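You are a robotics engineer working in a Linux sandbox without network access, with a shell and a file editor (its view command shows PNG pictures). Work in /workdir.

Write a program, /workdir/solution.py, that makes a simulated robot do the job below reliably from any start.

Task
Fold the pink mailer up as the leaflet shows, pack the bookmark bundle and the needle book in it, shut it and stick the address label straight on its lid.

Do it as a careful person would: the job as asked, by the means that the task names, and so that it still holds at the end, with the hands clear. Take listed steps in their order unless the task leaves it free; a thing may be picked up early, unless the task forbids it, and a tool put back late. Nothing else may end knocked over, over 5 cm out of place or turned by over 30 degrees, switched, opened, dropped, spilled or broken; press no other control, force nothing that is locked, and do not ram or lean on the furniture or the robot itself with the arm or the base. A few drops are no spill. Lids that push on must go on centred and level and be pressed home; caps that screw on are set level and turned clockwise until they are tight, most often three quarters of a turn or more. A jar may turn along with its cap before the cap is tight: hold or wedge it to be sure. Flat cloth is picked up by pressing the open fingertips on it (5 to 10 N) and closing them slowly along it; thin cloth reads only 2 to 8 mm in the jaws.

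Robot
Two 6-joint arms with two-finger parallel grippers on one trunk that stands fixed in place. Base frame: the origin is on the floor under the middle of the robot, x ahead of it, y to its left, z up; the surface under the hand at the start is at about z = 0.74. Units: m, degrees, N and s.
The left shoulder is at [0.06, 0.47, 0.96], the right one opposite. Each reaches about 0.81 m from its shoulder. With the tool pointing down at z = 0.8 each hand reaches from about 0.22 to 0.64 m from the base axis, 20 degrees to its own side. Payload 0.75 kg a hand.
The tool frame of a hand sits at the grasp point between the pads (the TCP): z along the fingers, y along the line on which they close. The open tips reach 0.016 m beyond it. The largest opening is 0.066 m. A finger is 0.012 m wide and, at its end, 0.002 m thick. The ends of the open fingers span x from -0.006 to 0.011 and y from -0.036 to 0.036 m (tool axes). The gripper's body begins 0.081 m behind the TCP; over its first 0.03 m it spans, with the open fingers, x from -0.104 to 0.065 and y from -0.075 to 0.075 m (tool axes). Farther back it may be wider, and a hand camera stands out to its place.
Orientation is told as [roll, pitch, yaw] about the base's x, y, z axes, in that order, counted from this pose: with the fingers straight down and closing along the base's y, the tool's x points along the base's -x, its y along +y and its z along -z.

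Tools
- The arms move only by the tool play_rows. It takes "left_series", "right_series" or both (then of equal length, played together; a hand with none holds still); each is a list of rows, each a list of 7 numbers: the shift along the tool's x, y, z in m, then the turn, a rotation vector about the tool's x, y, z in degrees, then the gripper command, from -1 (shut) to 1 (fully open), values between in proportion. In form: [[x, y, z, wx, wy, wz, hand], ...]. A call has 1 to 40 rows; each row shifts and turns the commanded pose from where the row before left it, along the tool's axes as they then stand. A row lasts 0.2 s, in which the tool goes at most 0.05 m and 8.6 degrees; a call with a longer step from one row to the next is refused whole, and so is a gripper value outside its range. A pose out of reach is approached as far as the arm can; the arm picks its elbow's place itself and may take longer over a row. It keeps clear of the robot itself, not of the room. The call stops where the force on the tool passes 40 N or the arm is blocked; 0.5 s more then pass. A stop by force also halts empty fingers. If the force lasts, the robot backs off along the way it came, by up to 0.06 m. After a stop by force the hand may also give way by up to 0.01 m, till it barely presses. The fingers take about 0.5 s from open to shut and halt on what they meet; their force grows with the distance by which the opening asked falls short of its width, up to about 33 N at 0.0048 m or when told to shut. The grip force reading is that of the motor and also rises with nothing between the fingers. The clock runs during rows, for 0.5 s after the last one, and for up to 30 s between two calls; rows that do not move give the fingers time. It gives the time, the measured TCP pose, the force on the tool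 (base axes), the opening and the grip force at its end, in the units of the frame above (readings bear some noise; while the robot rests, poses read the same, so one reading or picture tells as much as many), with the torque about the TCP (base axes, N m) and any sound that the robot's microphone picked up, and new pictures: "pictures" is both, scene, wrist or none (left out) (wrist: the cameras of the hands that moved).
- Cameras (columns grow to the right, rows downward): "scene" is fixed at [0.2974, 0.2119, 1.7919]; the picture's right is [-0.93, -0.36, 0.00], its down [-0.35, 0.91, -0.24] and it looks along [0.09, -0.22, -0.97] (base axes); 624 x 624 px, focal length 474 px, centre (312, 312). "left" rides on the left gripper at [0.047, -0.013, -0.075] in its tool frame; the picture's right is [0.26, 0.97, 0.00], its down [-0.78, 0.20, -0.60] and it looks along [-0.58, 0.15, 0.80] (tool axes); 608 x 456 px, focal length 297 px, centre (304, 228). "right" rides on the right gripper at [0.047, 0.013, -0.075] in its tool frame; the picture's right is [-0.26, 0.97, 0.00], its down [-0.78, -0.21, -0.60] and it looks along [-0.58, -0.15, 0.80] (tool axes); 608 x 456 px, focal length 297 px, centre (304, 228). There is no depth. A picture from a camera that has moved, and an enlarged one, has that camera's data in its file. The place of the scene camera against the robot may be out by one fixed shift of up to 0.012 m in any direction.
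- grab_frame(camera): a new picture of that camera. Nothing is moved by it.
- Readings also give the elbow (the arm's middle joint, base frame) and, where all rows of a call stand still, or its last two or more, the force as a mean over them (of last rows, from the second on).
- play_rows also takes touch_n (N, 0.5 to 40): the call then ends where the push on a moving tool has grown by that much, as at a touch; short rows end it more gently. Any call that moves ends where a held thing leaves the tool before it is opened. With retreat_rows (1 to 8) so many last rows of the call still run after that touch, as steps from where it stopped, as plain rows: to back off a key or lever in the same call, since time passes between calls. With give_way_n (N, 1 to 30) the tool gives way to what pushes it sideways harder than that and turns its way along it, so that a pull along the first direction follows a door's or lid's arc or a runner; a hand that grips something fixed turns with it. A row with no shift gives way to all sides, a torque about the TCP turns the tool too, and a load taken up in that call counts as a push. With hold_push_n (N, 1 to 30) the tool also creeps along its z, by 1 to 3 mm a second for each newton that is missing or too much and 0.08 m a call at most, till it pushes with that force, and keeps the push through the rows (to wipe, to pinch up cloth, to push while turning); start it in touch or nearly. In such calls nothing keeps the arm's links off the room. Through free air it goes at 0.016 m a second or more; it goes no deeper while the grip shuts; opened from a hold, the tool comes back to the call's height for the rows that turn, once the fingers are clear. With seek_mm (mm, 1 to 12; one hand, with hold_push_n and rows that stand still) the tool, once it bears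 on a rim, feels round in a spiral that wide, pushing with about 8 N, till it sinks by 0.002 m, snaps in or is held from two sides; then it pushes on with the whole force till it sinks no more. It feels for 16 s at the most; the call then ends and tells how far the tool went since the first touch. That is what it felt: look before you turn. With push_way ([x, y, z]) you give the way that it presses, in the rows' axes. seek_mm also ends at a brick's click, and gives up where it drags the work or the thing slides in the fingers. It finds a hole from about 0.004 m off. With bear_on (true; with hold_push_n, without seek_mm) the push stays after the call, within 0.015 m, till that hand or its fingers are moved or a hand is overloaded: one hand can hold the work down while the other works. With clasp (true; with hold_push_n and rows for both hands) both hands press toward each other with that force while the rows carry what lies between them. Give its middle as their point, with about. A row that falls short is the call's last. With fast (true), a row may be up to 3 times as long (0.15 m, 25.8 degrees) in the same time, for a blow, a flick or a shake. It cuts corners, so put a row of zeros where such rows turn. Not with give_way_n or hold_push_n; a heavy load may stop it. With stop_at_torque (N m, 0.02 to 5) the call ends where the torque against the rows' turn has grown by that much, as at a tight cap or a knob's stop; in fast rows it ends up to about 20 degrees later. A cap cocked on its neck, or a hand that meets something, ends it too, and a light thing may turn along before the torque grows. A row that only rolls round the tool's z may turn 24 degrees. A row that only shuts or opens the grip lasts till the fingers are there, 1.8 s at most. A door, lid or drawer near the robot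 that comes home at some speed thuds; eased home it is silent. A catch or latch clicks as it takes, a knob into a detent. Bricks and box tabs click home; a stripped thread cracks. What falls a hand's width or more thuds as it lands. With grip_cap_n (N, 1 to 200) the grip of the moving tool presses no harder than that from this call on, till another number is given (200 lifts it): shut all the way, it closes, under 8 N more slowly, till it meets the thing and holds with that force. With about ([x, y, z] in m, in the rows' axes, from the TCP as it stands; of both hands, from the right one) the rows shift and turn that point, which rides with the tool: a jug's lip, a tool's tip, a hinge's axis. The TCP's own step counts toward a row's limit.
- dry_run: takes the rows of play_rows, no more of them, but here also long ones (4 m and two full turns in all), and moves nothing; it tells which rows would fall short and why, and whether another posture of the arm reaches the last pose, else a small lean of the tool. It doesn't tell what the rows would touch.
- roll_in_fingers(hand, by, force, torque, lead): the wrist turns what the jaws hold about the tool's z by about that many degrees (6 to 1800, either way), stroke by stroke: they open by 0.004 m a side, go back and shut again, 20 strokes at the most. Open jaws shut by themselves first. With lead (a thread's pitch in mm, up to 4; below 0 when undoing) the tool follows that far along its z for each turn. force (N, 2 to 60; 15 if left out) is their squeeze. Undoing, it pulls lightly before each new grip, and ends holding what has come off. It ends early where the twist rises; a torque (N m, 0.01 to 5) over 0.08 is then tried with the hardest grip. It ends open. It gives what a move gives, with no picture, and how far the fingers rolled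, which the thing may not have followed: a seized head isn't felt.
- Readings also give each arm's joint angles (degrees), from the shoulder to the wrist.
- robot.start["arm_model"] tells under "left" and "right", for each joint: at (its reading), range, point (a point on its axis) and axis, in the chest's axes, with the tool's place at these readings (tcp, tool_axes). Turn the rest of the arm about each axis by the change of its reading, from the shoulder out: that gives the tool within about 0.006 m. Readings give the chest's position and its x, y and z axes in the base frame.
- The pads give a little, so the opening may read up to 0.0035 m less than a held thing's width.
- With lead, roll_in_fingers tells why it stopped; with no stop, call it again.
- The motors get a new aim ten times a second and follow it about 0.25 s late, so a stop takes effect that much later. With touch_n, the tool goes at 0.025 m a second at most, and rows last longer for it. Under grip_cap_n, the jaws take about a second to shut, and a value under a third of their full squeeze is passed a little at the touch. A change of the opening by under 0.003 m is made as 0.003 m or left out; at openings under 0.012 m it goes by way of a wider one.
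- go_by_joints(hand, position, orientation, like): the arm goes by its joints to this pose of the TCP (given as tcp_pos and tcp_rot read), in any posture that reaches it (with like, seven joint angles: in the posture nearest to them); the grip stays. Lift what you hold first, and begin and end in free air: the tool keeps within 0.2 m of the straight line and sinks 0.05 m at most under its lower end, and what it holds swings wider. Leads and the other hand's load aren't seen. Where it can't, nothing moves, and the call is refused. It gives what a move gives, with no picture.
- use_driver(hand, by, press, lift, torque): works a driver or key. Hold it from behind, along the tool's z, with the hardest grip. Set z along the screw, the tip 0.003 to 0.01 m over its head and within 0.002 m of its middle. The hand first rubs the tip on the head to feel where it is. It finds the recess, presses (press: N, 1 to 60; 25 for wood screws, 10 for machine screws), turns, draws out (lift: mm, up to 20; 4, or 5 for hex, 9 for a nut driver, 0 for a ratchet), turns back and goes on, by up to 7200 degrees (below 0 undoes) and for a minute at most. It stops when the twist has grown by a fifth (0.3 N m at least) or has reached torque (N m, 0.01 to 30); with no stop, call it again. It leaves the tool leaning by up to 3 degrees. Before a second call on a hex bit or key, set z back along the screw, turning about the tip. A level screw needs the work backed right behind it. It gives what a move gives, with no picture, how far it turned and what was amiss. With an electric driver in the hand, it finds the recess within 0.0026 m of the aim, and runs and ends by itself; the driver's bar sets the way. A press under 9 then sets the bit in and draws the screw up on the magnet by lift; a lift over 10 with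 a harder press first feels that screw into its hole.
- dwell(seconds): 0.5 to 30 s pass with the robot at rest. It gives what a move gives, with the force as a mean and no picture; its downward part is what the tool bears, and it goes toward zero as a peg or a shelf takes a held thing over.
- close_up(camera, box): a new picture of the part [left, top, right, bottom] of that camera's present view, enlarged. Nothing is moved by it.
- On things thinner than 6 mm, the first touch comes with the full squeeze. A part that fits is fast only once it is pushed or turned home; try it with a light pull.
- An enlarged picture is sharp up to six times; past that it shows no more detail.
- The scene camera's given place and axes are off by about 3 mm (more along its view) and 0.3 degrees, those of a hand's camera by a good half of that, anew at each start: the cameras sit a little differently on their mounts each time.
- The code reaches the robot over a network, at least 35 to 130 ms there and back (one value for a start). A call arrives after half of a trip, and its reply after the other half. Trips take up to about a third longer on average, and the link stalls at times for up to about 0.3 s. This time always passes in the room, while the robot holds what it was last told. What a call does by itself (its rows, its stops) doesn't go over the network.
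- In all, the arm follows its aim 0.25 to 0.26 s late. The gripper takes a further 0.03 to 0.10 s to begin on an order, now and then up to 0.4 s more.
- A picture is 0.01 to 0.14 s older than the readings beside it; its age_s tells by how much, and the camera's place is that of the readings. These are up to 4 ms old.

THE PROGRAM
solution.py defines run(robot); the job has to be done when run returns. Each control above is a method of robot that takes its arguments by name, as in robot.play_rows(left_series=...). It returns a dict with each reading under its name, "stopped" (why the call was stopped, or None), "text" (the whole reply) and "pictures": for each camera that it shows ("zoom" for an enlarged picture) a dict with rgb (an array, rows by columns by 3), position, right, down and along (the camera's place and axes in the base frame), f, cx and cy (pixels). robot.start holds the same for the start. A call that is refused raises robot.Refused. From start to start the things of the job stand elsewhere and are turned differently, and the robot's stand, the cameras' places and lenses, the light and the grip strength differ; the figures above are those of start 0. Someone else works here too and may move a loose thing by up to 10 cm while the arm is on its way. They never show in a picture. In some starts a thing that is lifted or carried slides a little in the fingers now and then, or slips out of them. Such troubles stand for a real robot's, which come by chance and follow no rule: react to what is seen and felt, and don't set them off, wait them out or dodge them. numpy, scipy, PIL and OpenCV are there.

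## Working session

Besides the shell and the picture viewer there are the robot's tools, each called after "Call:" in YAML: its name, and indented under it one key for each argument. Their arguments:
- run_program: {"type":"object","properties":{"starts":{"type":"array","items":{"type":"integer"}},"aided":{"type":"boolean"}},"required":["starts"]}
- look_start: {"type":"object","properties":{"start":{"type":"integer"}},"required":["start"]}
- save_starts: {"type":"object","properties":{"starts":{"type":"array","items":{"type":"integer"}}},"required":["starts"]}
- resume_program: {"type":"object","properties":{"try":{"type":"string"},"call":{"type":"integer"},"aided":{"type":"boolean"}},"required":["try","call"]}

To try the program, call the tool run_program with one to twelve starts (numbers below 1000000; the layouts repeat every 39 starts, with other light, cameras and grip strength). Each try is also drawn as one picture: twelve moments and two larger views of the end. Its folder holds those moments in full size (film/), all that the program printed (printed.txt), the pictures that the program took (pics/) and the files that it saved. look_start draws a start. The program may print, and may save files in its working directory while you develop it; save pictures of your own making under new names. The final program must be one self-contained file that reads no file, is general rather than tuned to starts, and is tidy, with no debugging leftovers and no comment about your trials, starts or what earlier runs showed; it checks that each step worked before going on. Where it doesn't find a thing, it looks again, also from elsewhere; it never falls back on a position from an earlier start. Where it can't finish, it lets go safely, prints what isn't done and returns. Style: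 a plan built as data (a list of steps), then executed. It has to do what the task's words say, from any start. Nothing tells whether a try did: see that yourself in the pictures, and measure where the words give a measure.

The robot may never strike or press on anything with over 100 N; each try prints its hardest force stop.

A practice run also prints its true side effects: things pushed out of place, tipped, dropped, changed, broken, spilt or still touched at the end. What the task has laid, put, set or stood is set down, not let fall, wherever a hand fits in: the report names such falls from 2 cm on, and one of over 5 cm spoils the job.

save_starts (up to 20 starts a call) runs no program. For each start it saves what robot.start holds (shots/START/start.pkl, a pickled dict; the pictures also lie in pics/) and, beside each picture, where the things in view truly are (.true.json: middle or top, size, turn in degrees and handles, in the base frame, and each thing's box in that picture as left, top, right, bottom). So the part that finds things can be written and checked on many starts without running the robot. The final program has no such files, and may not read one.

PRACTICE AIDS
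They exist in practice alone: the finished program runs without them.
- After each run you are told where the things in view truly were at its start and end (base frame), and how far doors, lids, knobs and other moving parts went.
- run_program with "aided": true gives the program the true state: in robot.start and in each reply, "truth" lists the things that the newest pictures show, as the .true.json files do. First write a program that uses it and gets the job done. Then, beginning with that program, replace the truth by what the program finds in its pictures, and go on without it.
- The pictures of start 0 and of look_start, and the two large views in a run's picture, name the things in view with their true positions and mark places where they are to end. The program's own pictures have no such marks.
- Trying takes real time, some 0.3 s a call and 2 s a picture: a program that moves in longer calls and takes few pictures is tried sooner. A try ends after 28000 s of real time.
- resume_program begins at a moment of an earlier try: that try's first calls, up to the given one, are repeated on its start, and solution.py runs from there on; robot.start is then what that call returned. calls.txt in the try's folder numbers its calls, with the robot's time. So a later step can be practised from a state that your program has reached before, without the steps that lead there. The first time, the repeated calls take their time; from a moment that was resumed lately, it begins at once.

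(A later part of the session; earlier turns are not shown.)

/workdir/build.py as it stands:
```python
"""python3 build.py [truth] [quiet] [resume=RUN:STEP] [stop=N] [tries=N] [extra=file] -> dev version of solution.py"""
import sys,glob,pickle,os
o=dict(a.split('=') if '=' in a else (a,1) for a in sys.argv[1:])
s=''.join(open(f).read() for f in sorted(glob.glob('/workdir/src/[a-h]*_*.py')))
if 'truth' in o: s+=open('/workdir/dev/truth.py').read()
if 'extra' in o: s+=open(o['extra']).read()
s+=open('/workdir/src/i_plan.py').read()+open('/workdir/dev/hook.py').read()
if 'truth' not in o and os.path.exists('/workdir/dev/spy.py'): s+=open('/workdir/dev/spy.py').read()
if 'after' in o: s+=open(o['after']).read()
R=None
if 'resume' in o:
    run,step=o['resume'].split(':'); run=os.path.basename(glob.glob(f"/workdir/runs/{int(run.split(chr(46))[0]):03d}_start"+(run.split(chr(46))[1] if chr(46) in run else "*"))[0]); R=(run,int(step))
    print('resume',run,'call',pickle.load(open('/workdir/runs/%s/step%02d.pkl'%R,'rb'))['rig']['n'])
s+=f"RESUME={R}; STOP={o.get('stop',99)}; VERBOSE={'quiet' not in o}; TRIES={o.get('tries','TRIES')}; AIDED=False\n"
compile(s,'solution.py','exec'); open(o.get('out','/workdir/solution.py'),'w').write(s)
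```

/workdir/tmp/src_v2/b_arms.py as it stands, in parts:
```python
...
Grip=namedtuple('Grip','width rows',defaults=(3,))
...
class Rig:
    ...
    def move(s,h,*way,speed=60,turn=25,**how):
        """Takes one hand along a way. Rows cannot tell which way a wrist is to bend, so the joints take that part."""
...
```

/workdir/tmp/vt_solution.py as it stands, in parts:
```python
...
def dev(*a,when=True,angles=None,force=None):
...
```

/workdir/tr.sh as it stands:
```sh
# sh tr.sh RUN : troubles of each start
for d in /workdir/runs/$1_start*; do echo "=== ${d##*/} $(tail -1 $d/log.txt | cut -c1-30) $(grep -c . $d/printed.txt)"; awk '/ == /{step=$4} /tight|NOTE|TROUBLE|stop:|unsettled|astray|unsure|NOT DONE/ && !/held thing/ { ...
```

Call:
run_program:
  starts: [174,181,25,18,163,166,34,38]
  aided: true

```text
start 174: the program ran to its end; ended at 1296 s after 908 calls; force stops 0; side effects: none; picture: runs/116_start174/film.png
truly, at the start (base frame, m): pink mailer middle [0.384, -0.012, 0.741], turned -114.0 degrees; bookmark bundle middle [0.578, 0.332, 0.753], turned -114.0 degrees; pink mailer inside top [0.388, -0.013, 0.743], turned -114.0 degrees; needle book middle [0.484, 0.378, 0.753], turned -120.0 degrees; address label middle [0.388, -0.38, 0.815], turned -71.0 degrees; pink mailer left inner wall middle [0.459, 0.158, 0.741], turned to -0.0 degrees (shut 90.0, open 0.0); pink mailer left wall top middle [0.446, 0.129, 0.741], turned to -0.0 degrees (shut 90.0, open 0.0); pink mailer left front ear middle [0.356, 0.121, 0.741], turned to -0.0 degrees (shut 90.0, open 0.0); pink mailer left outer wall middle [0.433, 0.098, 0.741], turned to -0.0 degrees (shut 90.0, open 0.0); pink mailer right front ear middle [0.267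, -0.08, 0.741], turned to -0.0 degrees (shut 90.0, open 0.0); pink mailer left back ear middle [0.501, 0.057, 0.741], turned to 0.0 degrees (shut 90.0, open 0.0); pink mailer right outer wall middle [0.335, -0.122, 0.741], turned to -0.0 degrees (shut 90.0, open 0.0); pink mailer right wall top middle [0.322, -0.152, 0.741], turned to -0.0 degrees (shut 90.0, open 0.0); pink mailer front wall middle [0.31, 0.021, 0.741], turned to 0.0 degrees (shut 90.0, open 0.0); white order tray middle [0.529, 0.356, 0.746], turned -116.0 degrees; pink mailer right inner wall middle [0.309, -0.181, 0.741], turned to -0.0 degrees (shut 90.0, open 0.0)
truly, at the end (base frame, m): pink mailer middle [0.386, 0.047, 0.741], turned -78.0 degrees; address label middle [0.394, 0.026, 0.8], turned -79.0 degrees; label feeder middle [0.435, -0.364, 0.777], turned -71.0 degrees; white order tray middle [0.529, 0.356, 0.746], turned -116.0 degrees; pink mailer left wall top middle [0.369, 0.133, 0.8], turned to 93.1 degrees (shut 90.0, open 0.0); pink mailer left outer wall middle [0.368, 0.137, 0.771], turned to 89.5 degrees (shut 90.0, open 0.0); pink mailer left front ear middle [0.34, 0.127, 0.77], turned to 89.4 degrees (shut 90.0, open 0.0); pink mailer left inner wall middle [0.369, 0.13, 0.771], turned to 86.2 degrees (shut 90.0, open 0.0); pink mailer left lid wing middle [0.372, 0.124, 0.777], turned to 95.1 degrees (shut 90.0, open 0.0); pink mailer lid middle [0.387, 0.048, 0.798], turned to 91.5 degrees (shut 90.0, open 0.0); pink mailer right front ear middle [0.375, -0.044, 0.77], turned to 89.4 degrees (shut 90.0, open 0.0); pink mailer right wall top middle [0.404, -0.038, 0.8], turned to 93.7 degrees (shut 90.0, open 0.0); pink mailer front wall middle [0.335, 0.037, 0.771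], turned to 89.3 degrees (shut 90.0, open 0.0); pink mailer tuck flap middle [0.338, 0.038, 0.77], turned to 88.1 degrees (shut 90.0, open 0.0); pink mailer back wall middle [0.436, 0.058, 0.771], turned to 91.2 degrees (shut 90.0, open 0.0); yellow t-shirt middle [0.6, -0.63, 0.78], its own corners (two of the hem, then the upper outer ends) [[0.587, -0.66, 0.751], [0.596, -0.602, 0.747], [0.571, -0.544, 0.746], [0.654, -0.68, 0.746]], the middle of its top edge [0.604, -0.587, 0.791], 17% lying open
truly, parts that move: pink mailer left inner wall turns from 90 (shut) to 0 (open) degrees: -0 at the start, -0 to 117.9 on the way, 86.2 at the end; pink mailer left wall top turns from 90 (shut) to 0 (open) degrees: -0 at the start, -0.5 to 95.7 on the way, 93.1 at the end; pink mailer left front ear turns from 90 (shut) to 0 (open) degrees: -0 at the start, -46.1 to 163 on the way, 89.4 at the end; pink mailer left outer wall turns from 90 (shut) to 0 (open) degrees: -0 at the start, -6.9 to 90.6 on the way, 89.5 at the end; pink mailer right front ear turns from 90 (shut) to 0 (open) degrees: -0 at the start, -45.5 to 162.1 on the way, 89.4 at the end; pink mailer left back ear turns from 90 (shut) to 0 (open) degrees: 0 at the start, -65.3 to 161.9 on the way, 89.5 at the end; pink mailer right outer wall turns from 90 (shut) to 0 (open) degrees: -0 at the start, -6.8 to 90.6 on the way, 89.5 at the end; pink mailer right wall top turns from 90 (shut) to 0 (open) degrees: -0 at the start, -0.4 to 98.5 on the way, 93.7 at the end
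Trouble: the mailer has moved.
calls 908 sim 1296 real 1004

start 181: the program ran to its end; ended at 1308 s after 914 calls; force stops 0; side effects: none; picture: runs/116_start181/film.png
truly, at the start (base frame, m): pink mailer middle [0.267, 0.012, 0.741], turned -87.0 degrees; bookmark bundle middle [0.43, 0.296, 0.753], turned -137.0 degrees; pink mailer inside top [0.271, 0.012, 0.743], turned -87.0 degrees; needle book middle [0.361, 0.375, 0.753], turned -143.0 degrees; address label middle [0.308, -0.376, 0.815], turned -118.0 degrees; pink mailer left back ear middle [0.341, 0.126, 0.741], turned to 0.0 degrees (shut 90.0, open 0.0); pink mailer left inner wall middle [0.257, 0.197, 0.741], turned to -0.0 degrees (shut 90.0, open 0.0); pink mailer left wall top middle [0.259, 0.165, 0.741], turned to -0.0 degrees (shut 90.0, open 0.0); pink mailer left lid wing middle [0.422, 0.121, 0.741], turned to 0.0 degrees (shut 90.0, open 0.0); white order tray middle [0.394, 0.337, 0.746], turned -139.0 degrees; pink mailer left outer wall middle [0.261, 0.132, 0.741], turned to -0.0 degrees (shut 90.0, open 0.0); pink mailer right back ear middle [0.352, -0.094, 0.741], turned to 0.0 degrees (shut 90.0, open 0.0); pink mailer back wall middle [0.348, 0.016, 0.741], turned to -0.0 degrees (shut 90.0, open 0.0); pink mailer right lid wing middle [0.433, -0.081, 0.741], turned to 0.0 degrees (shut 90.0, open 0.0); pink mailer right outer wall middle [0.273, -0.109, 0.741], turned to -0.0 degrees (shut 90.0, open 0.0); pink mailer lid middle [0.427, 0.02, 0.741], turned to -0.0 degrees (shut 90.0, open 0.0)
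truly, at the end (base frame, m): pink mailer middle [0.351, 0.018, 0.741], turned -76.0 degrees; address label middle [0.358, 0.001, 0.8], turned -76.0 degrees; label feeder middle [0.35, -0.399, 0.777], turned -118.0 degrees; white order tray middle [0.394, 0.337, 0.746], turned -139.0 degrees; pink mailer left wall top middle [0.33, 0.103, 0.8], turned to 93.3 degrees (shut 90.0, open 0.0); pink mailer left outer wall middle [0.329, 0.106, 0.771], turned to 89.5 degrees (shut 90.0, open 0.0); yellow t-shirt middle [0.501, -0.629, 0.78], its own corners (two of the hem, then the upper outer ends) [[0.487, -0.66, 0.751], [0.497, -0.602, 0.747], [0.471, -0.544, 0.746], [0.554, -0.68, 0.746]], the middle of its top edge [0.504, -0.587, 0.791], 17% lying open; pink mailer left inner wall middle [0.331, 0.099, 0.771], turned to 86.0 degrees (shut 90.0, open 0.0); pink mailer left lid wing middle [0.333, 0.094, 0.777], turned to 93.1 degrees (shut 90.0, open 0.0); pink mailer left front ear middle [0.301, 0.095, 0.77], turned to 89.4 degrees (shut 90.0, open 0.0); pink mailer right wall top middle [0.373, -0.067, 0.8], turned to 93.4 degrees (shut 90.0, open 0.0); pink mailer right front ear middle [0.345, -0.074, 0.77], turned to 89.4 degrees (shut 90.0, open 0.0); pink mailer right outer wall middle [0.374, -0.071, 0.771], turned to 89.5 degrees (shut 90.0, open 0.0); pink mailer right inner wall middle [0.372, -0.064, 0.771], turned to 85.9 degrees (shut 90.0, open 0.0); pink mailer right lid wing middle [0.372, -0.058, 0.777], turned to 93.0 degrees (shut 90.0, open 0.0); pink mailer lid middle [0.352, 0.018, 0.798], turned to 91.5 degrees (shut 90.0, open 0.0)
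truly, parts that move: pink mailer left back ear turns from 90 (shut) to 0 (open) degrees: 0 at the start, -35.9 to 161.2 on the way, 89.5 at the end; pink mailer left inner wall turns from 90 (shut) to 0 (open) degrees: -0 at the start, -0 to 117.8 on the way, 86 at the end; pink mailer left wall top turns from 90 (shut) to 0 (open) degrees: -0 at the start, -0.8 to 95.7 on the way, 93.3 at the end; pink mailer left lid wing turns from 90 (shut) to 0 (open) degrees: 0 at the start, -1.8 to 158.7 on the way, 93.1 at the end; pink mailer left outer wall turns from 90 (shut) to 0 (open) degrees: -0 at the start, -5.1 to 90.6 on the way, 89.5 at the end; pink mailer right back ear turns from 90 (shut) to 0 (open) degrees: 0 at the start, -19 to 164.1 on the way, 89.5 at the end; pink mailer back wall turns from 90 (shut) to 0 (open) degrees: -0 at the start, -0.1 to 148.8 on the way, 91.1 at the end; pink mailer right lid wing turns from 90 (shut) to 0 (open) degrees: 0 at the start, 0 to 160.4 on the way, 93 at the end
Trouble: the needle book has moved.
calls 914 sim 1308 real 990

start 25: the program ran to its end; ended at 1236 s after 870 calls; force stops 0; side effects: none; picture: runs/116_start25/film.png
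truly, at the start (base frame, m): pink mailer middle [0.267, 0.012, 0.741], turned -87.0 degrees; bookmark bundle middle [0.43, 0.295, 0.753], turned -137.0 degrees; pink mailer inside top [0.271, 0.012, 0.743], turned -87.0 degrees; needle book middle [0.361, 0.375, 0.753], turned -143.0 degrees; address label middle [0.307, -0.376, 0.815], turned -118.0 degrees; white order tray middle [0.394, 0.337, 0.746], turned -139.0 degrees; pink mailer left inner wall middle [0.257, 0.197, 0.741], turned to -0.0 degrees (shut 90.0, open 0.0); pink mailer left lid wing middle [0.422, 0.121, 0.741], turned to 0.0 degrees (shut 90.0, open 0.0); pink mailer left back ear middle [0.341, 0.126, 0.741], turned to 0.0 degrees (shut 90.0, open 0.0); pink mailer left wall top middle [0.259, 0.165, 0.741], turned to -0.0 degrees (shut 90.0, open 0.0); pink mailer left outer wall middle [0.261, 0.132, 0.741], turned to -0.0 degrees (shut 90.0, open 0.0); pink mailer right outer wall middle [0.273, -0.109, 0.741], turned to -0.0 degrees (shut 90.0, open 0.0); pink mailer right back ear middle [0.352, -0.094, 0.741], turned to 0.0 degrees (shut 90.0, open 0.0); pink mailer back wall middle [0.348, 0.016, 0.741], turned to -0.0 degrees (shut 90.0, open 0.0); pink mailer right wall top middle [0.275, -0.141, 0.741], turned to -0.0 degrees (shut 90.0, open 0.0); pink mailer right front ear middle [0.193, -0.102, 0.741], turned to -0.0 degrees (shut 90.0, open 0.0)
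truly, at the end (base frame, m): pink mailer middle [0.368, 0.037, 0.741], turned -79.0 degrees; address label middle [0.376, 0.018, 0.8], turned -79.0 degrees; label feeder middle [0.35, -0.399, 0.777], turned -118.0 degrees; white order tray middle [0.394, 0.337, 0.746], turned -139.0 degrees; pink mailer left wall top middle [0.351, 0.123, 0.8], turned to 93.6 degrees (shut 90.0, open 0.0); pink mailer left outer wall middle [0.35, 0.126, 0.771], turned to 89.5 degrees (shut 90.0, open 0.0); pink mailer left front ear middle [0.322, 0.117, 0.77], turned to 89.4 degrees (shut 90.0, open 0.0); pink mailer left inner wall middle [0.352, 0.119, 0.771], turned to 85.7 degrees (shut 90.0, open 0.0); pink mailer left lid wing middle [0.354, 0.114, 0.777], turned to 94.0 degrees (shut 90.0, open 0.0); yellow t-shirt middle [0.5, -0.63, 0.78], its own corners (two of the hem, then the upper outer ends) [[0.487, -0.66, 0.751], [0.496, -0.602, 0.747], [0.471, -0.544, 0.746], [0.554, -0.68, 0.746]], the middle of its top edge [0.504, -0.587, 0.791], 17% lying open; pink mailer right wall top middle [0.385, -0.049, 0.8], turned to 93.7 degrees (shut 90.0, open 0.0); pink mailer right front ear middle [0.356, -0.055, 0.77], turned to 89.4 degrees (shut 90.0, open 0.0); pink mailer lid middle [0.369, 0.037, 0.798], turned to 91.5 degrees (shut 90.0, open 0.0); pink mailer right outer wall middle [0.386, -0.052, 0.771], turned to 89.5 degrees (shut 90.0, open 0.0); pink mailer right inner wall middle [0.384, -0.045, 0.771], turned to 85.6 degrees (shut 90.0, open 0.0); pink mailer right lid wing middle [0.384, -0.04, 0.777], turned to 93.9 degrees (shut 90.0, open 0.0)
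truly, parts that move: pink mailer left inner wall turns from 90 (shut) to 0 (open) degrees: -0 at the start, -0 to 116.7 on the way, 85.7 at the end; pink mailer left lid wing turns from 90 (shut) to 0 (open) degrees: 0 at the start, -3.3 to 160.4 on the way, 94 at the end; pink mailer left back ear turns from 90 (shut) to 0 (open) degrees: 0 at the start, -62.9 to 160 on the way, 89.5 at the end; pink mailer left wall top turns from 90 (shut) to 0 (open) degrees: -0 at the start, -0.6 to 96.5 on the way, 93.6 at the end; pink mailer left outer wall turns from 90 (shut) to 0 (open) degrees: -0 at the start, -6.3 to 90.5 on the way, 89.5 at the end; pink mailer right outer wall turns from 90 (shut) to 0 (open) degrees: -0 at the start, -8.8 to 90.6 on the way, 89.5 at the end; pink mailer right back ear turns from 90 (shut) to 0 (open) degrees: 0 at the start, -62.9 to 160.8 on the way, 89.5 at the end; pink mailer back wall turns from 90 (shut) to 0 (open) degrees: -0 at the start, -0 to 156.2 on the way, 91.2 at the end
calls 870 sim 1236 real 941

start 18: the program ran to its end; ended at 1251 s after 879 calls; force stops 0; side effects: none; picture: runs/116_start18/film.png
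truly, at the start (base frame, m): pink mailer middle [0.384, -0.012, 0.741], turned -114.0 degrees; bookmark bundle middle [0.578, 0.332, 0.753], turned -114.0 degrees; pink mailer inside top [0.388, -0.013, 0.743], turned -114.0 degrees; needle book middle [0.484, 0.378, 0.753], turned -120.0 degrees; address label middle [0.388, -0.38, 0.815], turned -71.0 degrees; pink mailer left inner wall middle [0.459, 0.158, 0.741], turned to -0.0 degrees (shut 90.0, open 0.0); pink mailer left wall top middle [0.446, 0.129, 0.741], turned to -0.0 degrees (shut 90.0, open 0.0); pink mailer left front ear middle [0.356, 0.121, 0.741], turned to -0.0 degrees (shut 90.0, open 0.0); pink mailer left outer wall middle [0.433, 0.098, 0.741], turned to -0.0 degrees (shut 90.0, open 0.0); white order tray middle [0.529, 0.356, 0.746], turned -116.0 degrees; pink mailer right front ear middle [0.267, -0.08, 0.741], turned to -0.0 degrees (shut 90.0, open 0.0); pink mailer right outer wall middle [0.335, -0.122, 0.741], turned to -0.0 degrees (shut 90.0, open 0.0); pink mailer right wall top middle [0.322, -0.152, 0.741], turned to -0.0 degrees (shut 90.0, open 0.0); pink mailer right inner wall middle [0.309, -0.181, 0.741], turned to -0.0 degrees (shut 90.0, open 0.0); pink mailer left back ear middle [0.501, 0.057, 0.741], turned to 0.0 degrees (shut 90.0, open 0.0); pink mailer front wall middle [0.31, 0.021, 0.741], turned to 0.0 degrees (shut 90.0, open 0.0)
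truly, at the end (base frame, m): pink mailer middle [0.364, 0.022, 0.741], turned -81.0 degrees; address label middle [0.37, -0.001, 0.8], turned -81.0 degrees; label feeder middle [0.43, -0.365, 0.777], turned -72.0 degrees; white order tray middle [0.529, 0.356, 0.746], turned -116.0 degrees; pink mailer left wall top middle [0.35, 0.108, 0.8], turned to 93.3 degrees (shut 90.0, open 0.0); pink mailer left outer wall middle [0.35, 0.111, 0.771], turned to 89.5 degrees (shut 90.0, open 0.0); pink mailer left front ear middle [0.321, 0.103, 0.77], turned to 89.4 degrees (shut 90.0, open 0.0); pink mailer left inner wall middle [0.351, 0.104, 0.771], turned to 86.0 degrees (shut 90.0, open 0.0); pink mailer left lid wing middle [0.353, 0.098, 0.777], turned to 95.6 degrees (shut 90.0, open 0.0); pink mailer right wall top middle [0.378, -0.065, 0.8], turned to 93.4 degrees (shut 90.0, open 0.0); pink mailer right front ear middle [0.349, -0.07, 0.77], turned to 89.4 degrees (shut 90.0, open 0.0); pink mailer right outer wall middle [0.379, -0.068, 0.771], turned to 89.5 degrees (shut 90.0, open 0.0); pink mailer right inner wall middle [0.378, -0.061, 0.771], turned to 85.9 degrees (shut 90.0, open 0.0); pink mailer right lid wing middle [0.378, -0.055, 0.777], turned to 93.7 degrees (shut 90.0, open 0.0); yellow t-shirt middle [0.6, -0.63, 0.78], its own corners (two of the hem, then the upper outer ends) [[0.587, -0.66, 0.751], [0.596, -0.602, 0.747], [0.571, -0.544, 0.746], [0.654, -0.68, 0.746]], the middle of its top edge [0.604, -0.587, 0.791], 17% lying open; pink mailer lid middle [0.365, 0.022, 0.798], turned to 91.5 degrees (shut 90.0, open 0.0)
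truly, parts that move: pink mailer left inner wall turns from 90 (shut) to 0 (open) degrees: -0 at the start, -0 to 112.4 on the way, 86 at the end; pink mailer left wall top turns from 90 (shut) to 0 (open) degrees: -0 at the start, -0.8 to 98.4 on the way, 93.3 at the end; pink mailer left front ear turns from 90 (shut) to 0 (open) degrees: -0 at the start, -36.2 to 165.6 on the way, 89.4 at the end; pink mailer left outer wall turns from 90 (shut) to 0 (open) degrees: -0 at the start, -5.7 to 90.6 on the way, 89.5 at the end; pink mailer right front ear turns from 90 (shut) to 0 (open) degrees: -0 at the start, -34.7 to 162.1 on the way, 89.4 at the end; pink mailer right outer wall turns from 90 (shut) to 0 (open) degrees: -0 at the start, -8.2 to 90.6 on the way, 89.5 at the end; pink mailer right wall top turns from 90 (shut) to 0 (open) degrees: -0 at the start, -0.4 to 98.5 on the way, 93.4 at the end; pink mailer right inner wall turns from 90 (shut) to 0 (open) degrees: -0 at the start, -0 to 113.1 on the way, 85.9 at the end
calls 879 sim 1251 real 967

start 163: the program ran to its end; ended at 1238 s after 872 calls; force stops 0; side effects: none; picture: runs/116_start163/film.png
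truly, at the start (base frame, m): pink mailer middle [0.341, -0.089, 0.741], turned -82.0 degrees; bookmark bundle middle [0.414, 0.317, 0.753], turned 103.0 degrees; pink mailer inside top [0.345, -0.089, 0.743], turned -82.0 degrees; needle book middle [0.518, 0.337, 0.753], turned 97.0 degrees; address label middle [0.412, -0.387, 0.815], turned -97.0 degrees; white order tray middle [0.468, 0.327, 0.746], turned 101.0 degrees; pink mailer left inner wall middle [0.314, 0.094, 0.741], turned to -0.0 degrees (shut 90.0, open 0.0); pink mailer left back ear middle [0.404, 0.031, 0.741], turned to 0.0 degrees (shut 90.0, open 0.0); pink mailer left wall top middle [0.319, 0.063, 0.741], turned to -0.0 degrees (shut 90.0, open 0.0); pink mailer left lid wing middle [0.486, 0.034, 0.741], turned to 0.0 degrees (shut 90.0, open 0.0); pink mailer front wall middle [0.261, -0.101, 0.741], turned to 0.0 degrees (shut 90.0, open 0.0); pink mailer right outer wall middle [0.359, -0.208, 0.741], turned to -0.0 degrees (shut 90.0, open 0.0); pink mailer right front ear middle [0.278, -0.209, 0.741], turned to -0.0 degrees (shut 90.0, open 0.0); pink mailer back wall middle [0.422, -0.077, 0.741], turned to -0.0 degrees (shut 90.0, open 0.0); pink mailer left outer wall middle [0.324, 0.03, 0.741], turned to -0.0 degrees (shut 90.0, open 0.0); pink mailer right wall top middle [0.363, -0.241, 0.741], turned to -0.0 degrees (shut 90.0, open 0.0)
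truly, at the end (base frame, m): pink mailer middle [0.353, 0.025, 0.741], turned -81.0 degrees; address label middle [0.358, 0.004, 0.8], turned -81.0 degrees; label feeder middle [0.455, -0.394, 0.777], turned -97.0 degrees; white order tray middle [0.468, 0.327, 0.746], turned 101.0 degrees; pink mailer left wall top middle [0.338, 0.111, 0.8], turned to 92.9 degrees (shut 90.0, open 0.0); pink mailer left outer wall middle [0.338, 0.114, 0.771], turned to 89.5 degrees (shut 90.0, open 0.0); pink mailer left front ear middle [0.31, 0.106, 0.77], turned to 89.4 degrees (shut 90.0, open 0.0); pink mailer left inner wall middle [0.339, 0.107, 0.771], turned to 86.4 degrees (shut 90.0, open 0.0); pink mailer left lid wing middle [0.341, 0.102, 0.777], turned to 92.7 degrees (shut 90.0, open 0.0); pink mailer right wall top middle [0.367, -0.062, 0.8], turned to 93.4 degrees (shut 90.0, open 0.0); pink mailer right outer wall middle [0.368, -0.065, 0.771], turned to 89.5 degrees (shut 90.0, open 0.0); pink mailer right inner wall middle [0.367, -0.058, 0.771], turned to 85.9 degrees (shut 90.0, open 0.0); yellow t-shirt middle [0.6, -0.63, 0.78], its own corners (two of the hem, then the upper outer ends) [[0.587, -0.66, 0.751], [0.596, -0.602, 0.747], [0.571, -0.544, 0.746], [0.654, -0.68, 0.746]], the middle of its top edge [0.604, -0.587, 0.791], 17% lying open; pink mailer lid middle [0.353, 0.025, 0.798], turned to 91.5 degrees (shut 90.0, open 0.0); pink mailer back wall middle [0.403, 0.033, 0.771], turned to 91.2 degrees (shut 90.0, open 0.0); pink mailer tuck flap middle [0.305, 0.017, 0.77], turned to 88.1 degrees (shut 90.0, open 0.0)
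truly, parts that move: pink mailer left inner wall turns from 90 (shut) to 0 (open) degrees: -0 at the start, -0 to 110.9 on the way, 86.4 at the end; pink mailer left back ear turns from 90 (shut) to 0 (open) degrees: 0 at the start, -53.9 to 158.8 on the way, 89.5 at the end; pink mailer left wall top turns from 90 (shut) to 0 (open) degrees: -0 at the start, -0.2 to 98.2 on the way, 92.9 at the end; pink mailer left lid wing turns from 90 (shut) to 0 (open) degrees: 0 at the start, -1 to 162.5 on the way, 92.7 at the end; pink mailer front wall turns from 90 (shut) to 0 (open) degrees: 0 at the start, 0 to 147 on the way, 89.3 at the end; pink mailer right outer wall turns from 90 (shut) to 0 (open) degrees: -0 at the start, -8.2 to 90.6 on the way, 89.5 at the end; pink mailer right front ear turns from 90 (shut) to 0 (open) degrees: -0 at the start, -28 to 161.9 on the way, 89.4 at the end; pink mailer back wall turns from 90 (shut) to 0 (open) degrees: -0 at the start, -0.1 to 153.5 on the way, 91.2 at the end
Trouble: the bookmark bundle has moved.
calls 872 sim 1238 real 942

start 166: the program ran to its end; ended at 1321 s after 905 calls; force stops 0; side effects: none; picture: runs/116_start166/film.png
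truly, at the start (base frame, m): pink mailer middle [0.313, 0.062, 0.741], turned -68.0 degrees; bookmark bundle middle [0.458, 0.464, 0.753], turned 25.0 degrees; pink mailer inside top [0.316, 0.064, 0.743], turned -68.0 degrees; needle book middle [0.499, 0.368, 0.753], turned 19.0 degrees; address label middle [0.365, -0.323, 0.815], turned -80.0 degrees; pink mailer left back ear middle [0.346, 0.194, 0.741], turned to 0.0 degrees (shut 90.0, open 0.0); pink mailer left lid wing middle [0.425, 0.215, 0.741], turned to 0.0 degrees (shut 90.0, open 0.0); pink mailer left wall top middle [0.256, 0.205, 0.741], turned to -0.0 degrees (shut 90.0, open 0.0); pink mailer left inner wall middle [0.244, 0.235, 0.741], turned to -0.0 degrees (shut 90.0, open 0.0); pink mailer left outer wall middle [0.268, 0.175, 0.741], turned to -0.0 degrees (shut 90.0, open 0.0); pink mailer right front ear middle [0.279, -0.069, 0.741], turned to -0.0 degrees (shut 90.0, open 0.0); pink mailer right outer wall middle [0.357, -0.05, 0.741], turned to -0.0 degrees (shut 90.0, open 0.0); pink mailer front wall middle [0.238, 0.033, 0.741], turned to 0.0 degrees (shut 90.0, open 0.0); pink mailer right wall top middle [0.369, -0.08, 0.741], turned to -0.0 degrees (shut 90.0, open 0.0); pink mailer back wall middle [0.388, 0.092, 0.741], turned to -0.0 degrees (shut 90.0, open 0.0); pink mailer lid middle [0.462, 0.121, 0.741], turned to -0.0 degrees (shut 90.0, open 0.0)
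truly, at the end (base frame, m): pink mailer middle [0.382, 0.025, 0.741], turned -79.0 degrees; address label middle [0.39, 0.008, 0.8], turned -80.0 degrees; label feeder middle [0.413, -0.315, 0.777], turned -80.0 degrees; white order tray middle [0.479, 0.414, 0.746], turned 23.0 degrees; pink mailer left wall top middle [0.365, 0.111, 0.8], turned to 93.4 degrees (shut 90.0, open 0.0); pink mailer left outer wall middle [0.364, 0.114, 0.771], turned to 89.5 degrees (shut 90.0, open 0.0); pink mailer left front ear middle [0.336, 0.105, 0.77], turned to 89.4 degrees (shut 90.0, open 0.0); pink mailer left inner wall middle [0.366, 0.107, 0.771], turned to 85.9 degrees (shut 90.0, open 0.0); yellow t-shirt middle [0.55, -0.58, 0.78], its own corners (two of the hem, then the upper outer ends) [[0.537, -0.61, 0.751], [0.546, -0.552, 0.747], [0.521, -0.494, 0.746], [0.604, -0.63, 0.746]], the middle of its top edge [0.554, -0.537, 0.791], 17% lying open; pink mailer left lid wing middle [0.368, 0.102, 0.777], turned to 92.2 degrees (shut 90.0, open 0.0); pink mailer right front ear middle [0.37, -0.067, 0.77], turned to 89.4 degrees (shut 90.0, open 0.0); pink mailer right wall top middle [0.399, -0.061, 0.8], turned to 93.7 degrees (shut 90.0, open 0.0); pink mailer right outer wall middle [0.4, -0.064, 0.771], turned to 89.5 degrees (shut 90.0, open 0.0); pink mailer right inner wall middle [0.398, -0.057, 0.771], turned to 85.6 degrees (shut 90.0, open 0.0); pink mailer right lid wing middle [0.398, -0.052, 0.777], turned to 92.7 degrees (shut 90.0, open 0.0); pink mailer lid middle [0.382, 0.025, 0.798], turned to 91.5 degrees (shut 90.0, open 0.0)
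truly, parts that move: pink mailer left back ear turns from 90 (shut) to 0 (open) degrees: 0 at the start, -60.1 to 164.9 on the way, 89.5 at the end; pink mailer left lid wing turns from 90 (shut) to 0 (open) degrees: 0 at the start, 0 to 163.9 on the way, 92.2 at the end; pink mailer left wall top turns from 90 (shut) to 0 (open) degrees: -0 at the start, -0.6 to 98.4 on the way, 93.4 at the end; pink mailer left inner wall turns from 90 (shut) to 0 (open) degrees: -0 at the start, -0 to 111.4 on the way, 85.9 at the end; pink mailer left outer wall turns from 90 (shut) to 0 (open) degrees: -0 at the start, -6.7 to 90.6 on the way, 89.5 at the end; pink mailer right front ear turns from 90 (shut) to 0 (open) degrees: -0 at the start, -47.3 to 158.9 on the way, 89.4 at the end; pink mailer right outer wall turns from 90 (shut) to 0 (open) degrees: -0 at the start, -8.1 to 90.5 on the way, 89.5 at the end; pink mailer front wall turns from 90 (shut) to 0 (open) degrees: 0 at the start, 0 to 151.6 on the way, 89.3 at the end
Trouble: the needle book has moved.
calls 905 sim 1321 real 1018

start 34: the program ran to its end; ended at 1317 s after 903 calls; force stops 0; side effects: none; picture: runs/116_start34/film.png
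truly, at the start (base frame, m): pink mailer middle [0.318, 0.169, 0.741], turned -65.0 degrees; bookmark bundle middle [0.437, 0.457, 0.753], turned -114.0 degrees; pink mailer inside top [0.321, 0.171, 0.743], turned -65.0 degrees; needle book middle [0.343, 0.504, 0.753], turned -120.0 degrees; address label middle [0.359, -0.224, 0.815], turned -106.0 degrees; pink mailer right front ear middle [0.293, 0.035, 0.741], turned to -0.0 degrees (shut 90.0, open 0.0); pink mailer right outer wall middle [0.369, 0.06, 0.741], turned to -0.0 degrees (shut 90.0, open 0.0); pink mailer right wall top middle [0.383, 0.03, 0.741], turned to -0.0 degrees (shut 90.0, open 0.0); pink mailer right inner wall middle [0.397, 0.001, 0.741], turned to -0.0 degrees (shut 90.0, open 0.0); pink mailer front wall middle [0.245, 0.134, 0.741], turned to 0.0 degrees (shut 90.0, open 0.0); pink mailer right back ear middle [0.437, 0.104, 0.741], turned to 0.0 degrees (shut 90.0, open 0.0); pink mailer back wall middle [0.391, 0.204, 0.741], turned to -0.0 degrees (shut 90.0, open 0.0); pink mailer left front ear middle [0.198, 0.234, 0.741], turned to -0.0 degrees (shut 90.0, open 0.0); label feeder middle [0.405, -0.237, 0.777], turned -106.0 degrees; white order tray middle [0.388, 0.482, 0.746], turned -116.0 degrees; pink mailer right lid wing middle [0.506, 0.147, 0.741], turned to 0.0 degrees (shut 90.0, open 0.0)
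truly, at the end (base frame, m): pink mailer middle [0.379, 0.038, 0.741], turned -79.0 degrees; address label middle [0.381, 0.019, 0.8], turned -79.0 degrees; white order tray middle [0.388, 0.482, 0.746], turned -116.0 degrees; label feeder middle [0.404, -0.238, 0.777], turned -105.0 degrees; yellow t-shirt middle [0.55, -0.48, 0.78], its own corners (two of the hem, then the upper outer ends) [[0.537, -0.51, 0.751], [0.546, -0.452, 0.747], [0.521, -0.394, 0.746], [0.604, -0.53, 0.746]], the middle of its top edge [0.554, -0.437, 0.791], 17% lying open; pink mailer left wall top middle [0.362, 0.124, 0.8], turned to 93.1 degrees (shut 90.0, open 0.0); pink mailer left outer wall middle [0.361, 0.128, 0.771], turned to 89.5 degrees (shut 90.0, open 0.0); pink mailer left front ear middle [0.333, 0.118, 0.77], turned to 89.4 degrees (shut 90.0, open 0.0); pink mailer left inner wall middle [0.363, 0.121, 0.771], turned to 86.2 degrees (shut 90.0, open 0.0); pink mailer left lid wing middle [0.365, 0.115, 0.777], turned to 94.2 degrees (shut 90.0, open 0.0); pink mailer lid middle [0.38, 0.038, 0.798], turned to 91.5 degrees (shut 90.0, open 0.0); pink mailer right front ear middle [0.368, -0.053, 0.77], turned to 89.4 degrees (shut 90.0, open 0.0); pink mailer right wall top middle [0.396, -0.048, 0.8], turned to 93.5 degrees (shut 90.0, open 0.0); pink mailer right outer wall middle [0.397, -0.051, 0.771], turned to 89.5 degrees (shut 90.0, open 0.0); cream sewing basket middle [0.652, -0.472, 0.767], turned -90.0 degrees; pink mailer front wall middle [0.328, 0.028, 0.771], turned to 89.3 degrees (shut 90.0, open 0.0)
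truly, parts that move: pink mailer right front ear turns from 90 (shut) to 0 (open) degrees: -0 at the start, -31.6 to 160.5 on the way, 89.4 at the end; pink mailer right outer wall turns from 90 (shut) to 0 (open) degrees: -0 at the start, -5.5 to 90.6 on the way, 89.5 at the end; pink mailer right wall top turns from 90 (shut) to 0 (open) degrees: -0 at the start, -0.3 to 98.4 on the way, 93.5 at the end; pink mailer right inner wall turns from 90 (shut) to 0 (open) degrees: -0 at the start, -0 to 114.1 on the way, 85.8 at the end; pink mailer front wall turns from 90 (shut) to 0 (open) degrees: 0 at the start, 0 to 147.8 on the way, 89.3 at the end; pink mailer right back ear turns from 90 (shut) to 0 (open) degrees: 0 at the start, -57.6 to 161.4 on the way, 89.5 at the end; pink mailer back wall turns from 90 (shut) to 0 (open) degrees: -0 at the start, -0.1 to 154.6 on the way, 91.2 at the end; pink mailer left front ear turns from 90 (shut) to 0 (open) degrees: -0 at the start, -33.5 to 165.2 on the way, 89.4 at the end
calls 903 sim 1317 real 1037

start 38: the program ran to its end; ended at 1242 s after 882 calls; force stops 0; side effects: none; picture: runs/116_start38/film.png
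truly, at the start (base frame, m): pink mailer middle [0.347, 0.043, 0.741], turned -109.0 degrees; bookmark bundle middle [0.467, 0.479, 0.753], turned -46.0 degrees; pink mailer inside top [0.351, 0.042, 0.743], turned -109.0 degrees; needle book middle [0.389, 0.409, 0.753], turned -52.0 degrees; address label middle [0.4, -0.295, 0.815], turned -89.0 degrees; white order tray middle [0.426, 0.443, 0.746], turned -48.0 degrees; pink mailer right front ear middle [0.237, -0.036, 0.741], turned to -0.0 degrees (shut 90.0, open 0.0); pink mailer right outer wall middle [0.309, -0.071, 0.741], turned to -0.0 degrees (shut 90.0, open 0.0); pink mailer right wall top middle [0.298, -0.102, 0.741], turned to -0.0 degrees (shut 90.0, open 0.0); pink mailer front wall middle [0.271, 0.069, 0.741], turned to 0.0 degrees (shut 90.0, open 0.0); pink mailer left inner wall middle [0.406, 0.219, 0.741], turned to -0.0 degrees (shut 90.0, open 0.0); pink mailer right inner wall middle [0.288, -0.133, 0.741], turned to -0.0 degrees (shut 90.0, open 0.0); pink mailer right back ear middle [0.388, -0.087, 0.741], turned to 0.0 degrees (shut 90.0, open 0.0); pink mailer back wall middle [0.424, 0.017, 0.741], turned to -0.0 degrees (shut 90.0, open 0.0); pink mailer left wall top middle [0.396, 0.188, 0.741], turned to -0.0 degrees (shut 90.0, open 0.0); pink mailer left outer wall middle [0.386, 0.157, 0.741], turned to -0.0 degrees (shut 90.0, open 0.0)
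truly, at the end (base frame, m): pink mailer middle [0.351, 0.045, 0.741], turned -79.0 degrees; address label middle [0.355, 0.026, 0.8], turned -80.0 degrees; white order tray middle [0.426, 0.443, 0.746], turned -48.0 degrees; label feeder middle [0.446, -0.296, 0.777], turned -87.0 degrees; pink mailer left wall top middle [0.335, 0.131, 0.8], turned to 93.4 degrees (shut 90.0, open 0.0); pink mailer left outer wall middle [0.334, 0.134, 0.771], turned to 89.5 degrees (shut 90.0, open 0.0); pink mailer left front ear middle [0.306, 0.125, 0.77], turned to 89.4 degrees (shut 90.0, open 0.0); pink mailer left inner wall middle [0.335, 0.127, 0.771], turned to 85.9 degrees (shut 90.0, open 0.0); pink mailer left lid wing middle [0.338, 0.121, 0.777], turned to 94.5 degrees (shut 90.0, open 0.0); yellow t-shirt middle [0.6, -0.529, 0.78], its own corners (two of the hem, then the upper outer ends) [[0.587, -0.56, 0.751], [0.597, -0.502, 0.747], [0.571, -0.444, 0.746], [0.654, -0.58, 0.746]], the middle of its top edge [0.604, -0.487, 0.791], 17% lying open; pink mailer lid middle [0.351, 0.045, 0.798], turned to 91.5 degrees (shut 90.0, open 0.0); pink mailer right wall top middle [0.367, -0.042, 0.8], turned to 93.4 degrees (shut 90.0, open 0.0); pink mailer right outer wall middle [0.368, -0.045, 0.771], turned to 89.5 degrees (shut 90.0, open 0.0); pink mailer back wall middle [0.401, 0.054, 0.771], turned to 91.2 degrees (shut 90.0, open 0.0); pink mailer tuck flap middle [0.303, 0.036, 0.77], turned to 88.1 degrees (shut 90.0, open 0.0); pink mailer front wall middle [0.3, 0.035, 0.771], turned to 89.3 degrees (shut 90.0, open 0.0)
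truly, parts that move: pink mailer right front ear turns from 90 (shut) to 0 (open) degrees: -0 at the start, -38.4 to 164.3 on the way, 89.4 at the end; pink mailer right outer wall turns from 90 (shut) to 0 (open) degrees: -0 at the start, -7.4 to 90.6 on the way, 89.5 at the end; pink mailer right wall top turns from 90 (shut) to 0 (open) degrees: -0 at the start, -0.3 to 98.4 on the way, 93.4 at the end; pink mailer front wall turns from 90 (shut) to 0 (open) degrees: 0 at the start, 0 to 149.3 on the way, 89.3 at the end; pink mailer left inner wall turns from 90 (shut) to 0 (open) degrees: -0 at the start, -0 to 118.9 on the way, 85.9 at the end; pink mailer right inner wall turns from 90 (shut) to 0 (open) degrees: -0 at the start, -0 to 117.5 on the way, 85.9 at the end; pink mailer right back ear turns from 90 (shut) to 0 (open) degrees: 0 at the start, -61 to 163.3 on the way, 89.8 at the end; pink mailer back wall turns from 90 (shut) to 0 (open) degrees: -0 at the start, -0.1 to 155.6 on the way, 91.2 at the end
calls 882 sim 1242 real 936
```

```bash
cd /workdir && sh tr.sh 116; for d in runs/116_start*; do echo ${d##*/}; grep -E "label plan|hang|label held|label laid|label on" $d/log.txt | sed 's/np.float64//g' | cut -c1-110; done; python3 tmp/ends.py 116
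```

```text
=== 116_start163 872 1238 == end 2
  step17 702 986 TROUBLE the bookmark bundle has moved
  step17 704 986 NOT DONE pack the bookmark bundle
=== 116_start166 905 1321 == end 2
  step5 322 474 NOT DONE fold the left front ear in
  step18 757 1098 TROUBLE the needle book has moved
  step18 759 1098 NOT DONE pack the needle book
=== 116_start174 908 1296 == end 2
  step3 195 286 tight way right -6
  step6 339 504 TROUBLE the mailer has moved
  step6 340 506 NOT DONE fold the left back ear in
=== 116_start18 879 1251 == end 1
=== 116_start181 914 1308 == end 2
  step18 775 1102 TROUBLE the needle book has moved
  step18 777 1102 NOT DONE pack the needle book
=== 116_start25 870 1236 == end 1
=== 116_start34 903 1317 == end 1
  step9 464 680 tight way right -3
  step11 508 745 tight way right -8
=== 116_start38 882 1242 == end 1
  step3 155 219 tight way right -5
116_start163
800 1102 label plan 16 0 1 50
818 1131 hang [(0.95), (0.95), (0.7), (0.65), (0.65), (0.65)]
818 1131 label held 0.95 (5.7,3.5,-0.4)
818 1131 == 21 lay the label on the lid
826 1141 label laid lag[-1  0  5] F[2 1 0]
851 1190 hang [(0.75), (1.0)]
851 1190 label on 1.0 (1.4,1.3,0.0)
871 1234 hang [(0.75), (1.0)]
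871 1234 label on 1.0 (1.8,1.5,0.3)
116_start166
829 1173 label plan 16 -20 1 50
850 1206 hang [(0.9), (0.9), (0.88), (0.88), (0.68), (0.7)]
850 1206 label held 0.9 (-2.6,-5.5,-0.7)
850 1206 == 21 lay the label on the lid
858 1216 label laid lag[-1 -1 -1] F[ 9 -3  5]
884 1270 hang [(1.0), (1.0)]
884 1270 label on 1.0 (-1.2,2.5,-0.5)
904 1314 hang [(1.0), (1.0)]
904 1314 label on 1.0 (-0.7,2.5,-0.7)
116_start174
834 1159 label plan 16 -20 1 50
854 1191 hang [(0.92), (0.78), (0.9), (0.9), (0.7), (0.6)]
854 1191 label held 0.92 (-2.5,1.2,-0.5)
854 1191 == 21 lay the label on the lid
862 1201 label laid lag[-3  0  5] F[-9  3  0]
887 1249 hang [(0.75), (0.88)]
887 1249 label on 0.88 (2.7,1.0,-0.3)
907 1292 hang [(0.7), (1.0)]
907 1292 label on 1.0 (3.3,1.5,-0.1)
116_start18
807 1116 label plan 16 -20 1 50
824 1146 hang [(0.92), (0.9), (0.75), (0.92), (0.65), (0.65)]
824 1146 label held 0.92 (0.0,3.7,-2.2)
824 1146 == 21 lay the label on the lid
832 1156 label laid lag[-3  0  3] F[ 1 -1  2]
857 1207 hang [(1.0), (1.0)]
857 1207 label on 1.0 (2.5,1.0,-0.5)
878 1247 hang [(1.0), (1.0)]
878 1247 label on 1.0 (2.4,1.1,-0.5)
116_start181
847 1178 label plan 16 -20 -1 60
862 1204 hang [(0.72), (0.72), (0.85), (0.82), (0.85), (0.92)]
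862 1204 label held 0.92 (0.2,0.7,-1.3)
862 1204 == 21 lay the label on the lid
870 1214 label laid lag[1 0 2] F[-3  1  2]
893 1264 hang [(1.0), (1.0)]
893 1264 label on 1.0 (-1.8,0.4,-0.0)
913 1304 hang [(1.0), (1.0)]
913 1304 label on 1.0 (-2.3,0.0,-0.1)
116_start25
798 1095 label plan 16 -20 1 65
816 1128 hang [(0.92), (0.92), (0.88), (0.9), (0.7), (0.68)]
816 1128 label held 0.92 (-0.7,-4.0,-1.8)
816 1128 == 21 lay the label on the lid
824 1138 label laid lag[0 0 1] F[ 6 -1  4]
849 1190 hang [(1.0), (1.0)]
849 1190 label on 1.0 (-0.0,2.5,-0.0)
869 1232 hang [(1.0), (1.0)]
869 1232 label on 1.0 (-0.0,2.5,-0.5)
116_start34
832 1185 label plan 16 0 1 50
849 1213 hang [(0.9), (0.92), (0.62), (0.48), (0.6), (0.6)]
849 1213 label held 0.92 (-0.8,3.8,-1.3)
849 1213 == 21 lay the label on the lid
857 1223 label laid lag[0 2 5] F[-1  0 -1]
882 1271 hang [(1.0), (1.0)]
882 1271 label on 1.0 (-0.1,-3.7,-0.8)
902 1312 hang [(1.0), (1.0)]
902 1312 label on 1.0 (-0.1,-3.8,-0.4)
116_start38
810 1113 label plan 16 0 1 50
828 1140 hang [(0.9), (0.9), (0.68), (0.62), (0.57), (0.48)]
828 1140 label held 0.9 (3.2,0.1,0.9)
828 1140 == 21 lay the label on the lid
836 1150 label laid lag[-1  1  3] F[ 2 -1  2]
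861 1196 hang [(0.9), (1.0)]
861 1196 label on 1.0 (-1.1,-0.8,-0.7)
881 1238 hang [(0.9), (1.0)]
881 1238 label on 1.0 (-1.7,-0.8,-0.1)
```

View /workdir/tmp/sheet.png

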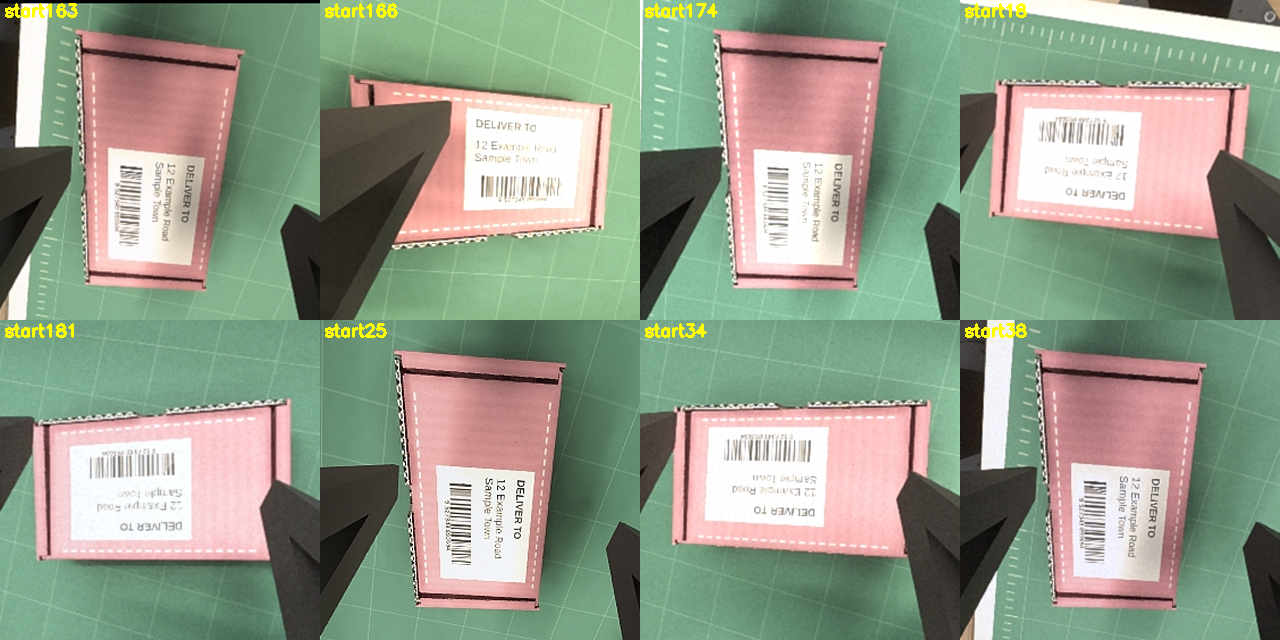

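```bash
cd /workdir && cp -r src tmp/src_v3 && grep -h "in hand" runs/{087,089,091,099,106,108,116}_start*/log.txt | awk '{print $6}' | sort -n | awk '{a[NR]=$1} END{print NR, a[1],a[2],a[3],a[int(NR/2)],a[NR-2],a[NR-1],a[NR]}'; grep -l "slipped" runs/*/printed.txt | head; grep -n "def withdraw" -A22 src/*.py | cut -d- -f3- | cut -c1-260; grep -n "def pinch" -A14 src/*.py | cut -d- -f3- | cut -c1-260
cat > tmp/drop.py <<'EOF'
_check_grip=check_grip; _drops=[0]
def check_grip(rig,h):
    _drops[0]+=1
    if _drops[0] in DROP_AT:
        dev('DROP'); w=rig.arm[h].width; rig.move(h,Grip(66,4),Grip(w,6))
    return _check_grip(rig,h)
EOF
(echo "DROP_AT=[1]"; cat tmp/drop.py) > tmp/drop1.py; python3 build.py quiet resume=116.25:17 stop=20 after=tmp/drop1.py
```

```text
124 -4.6 -4.5 -2.5 0.3 2.5 2.5 3.0
runs/073_start10/printed.txt
runs/073_start3/printed.txt
runs/091_start35/printed.txt
runs/091_start37/printed.txt
runs/091_start38/printed.txt
src/f_hold.py:92:def withdraw(rig):
    """After a mishap, takes the hands out of the mailer: first the working one, then the one that holds it."""
    for h in sorted(HANDS,key=lambda h:rig.arm[h].holds is not None):
        arm=rig.arm[h]
        try:
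            if arm.holds: let_go(rig,h)
            elif arm.carries and arm.carries.name in ITEMS: put_back(rig,h)
            elif not arm.carries and (arm.is_gripping() or room_test(rig,h)(arm.q,arm.opening)<15):
                arm.resync(); unpinch(rig,h,max(arm.opening,min(arm.opening+25,40)),back(arm.goal(),60))
        except Trouble as trouble: print(f'While drawing back: {trouble}.')
src/f_hold.py:17:def pinch(rig,h,thickness,what,*way,slack=2.5,**how):
    """Shuts the fingers and checks that they hold something this thick."""
    arm=rig.arm[h]; arm.held_width=thickness; rig.move(h,*way,Grip(0,5),**how)
    dev('pinch',what,round(arm.opening,1))
    if abs(arm.opening-thickness)>slack: raise Trouble(f'the fingers missed the {what}')
def unpinch(rig,h,width,*then,**how):
    rig.arm[h].held_width=0; rig.move(h,Push(0),Grip(width),*then,grip_cap_n=200,**how)
def hold_floor(rig,h,spot,force=25,onward=()):
    """One hand pins the mailer to the table."""
    arm=rig.arm[h]
    if arm.holds==spot: return
    T=stand(rig.mailer,SIDE[h],*spot); approach(rig,h,[up(T,40),T,*onward],0,then=[up(T,12)])
    T=stand(rig.mailer,SIDE[h],*spot); rig.move(h,up(T,6),T,Push(force),speed=20); arm.holds=spot; dev('hold',h,force=h)
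    if arm.lag()[2]<-5: raise Trouble(f'the {h} hand did not get down on the mailer')
def hold_wall(rig,h):
resume 116_start25 call 704
```

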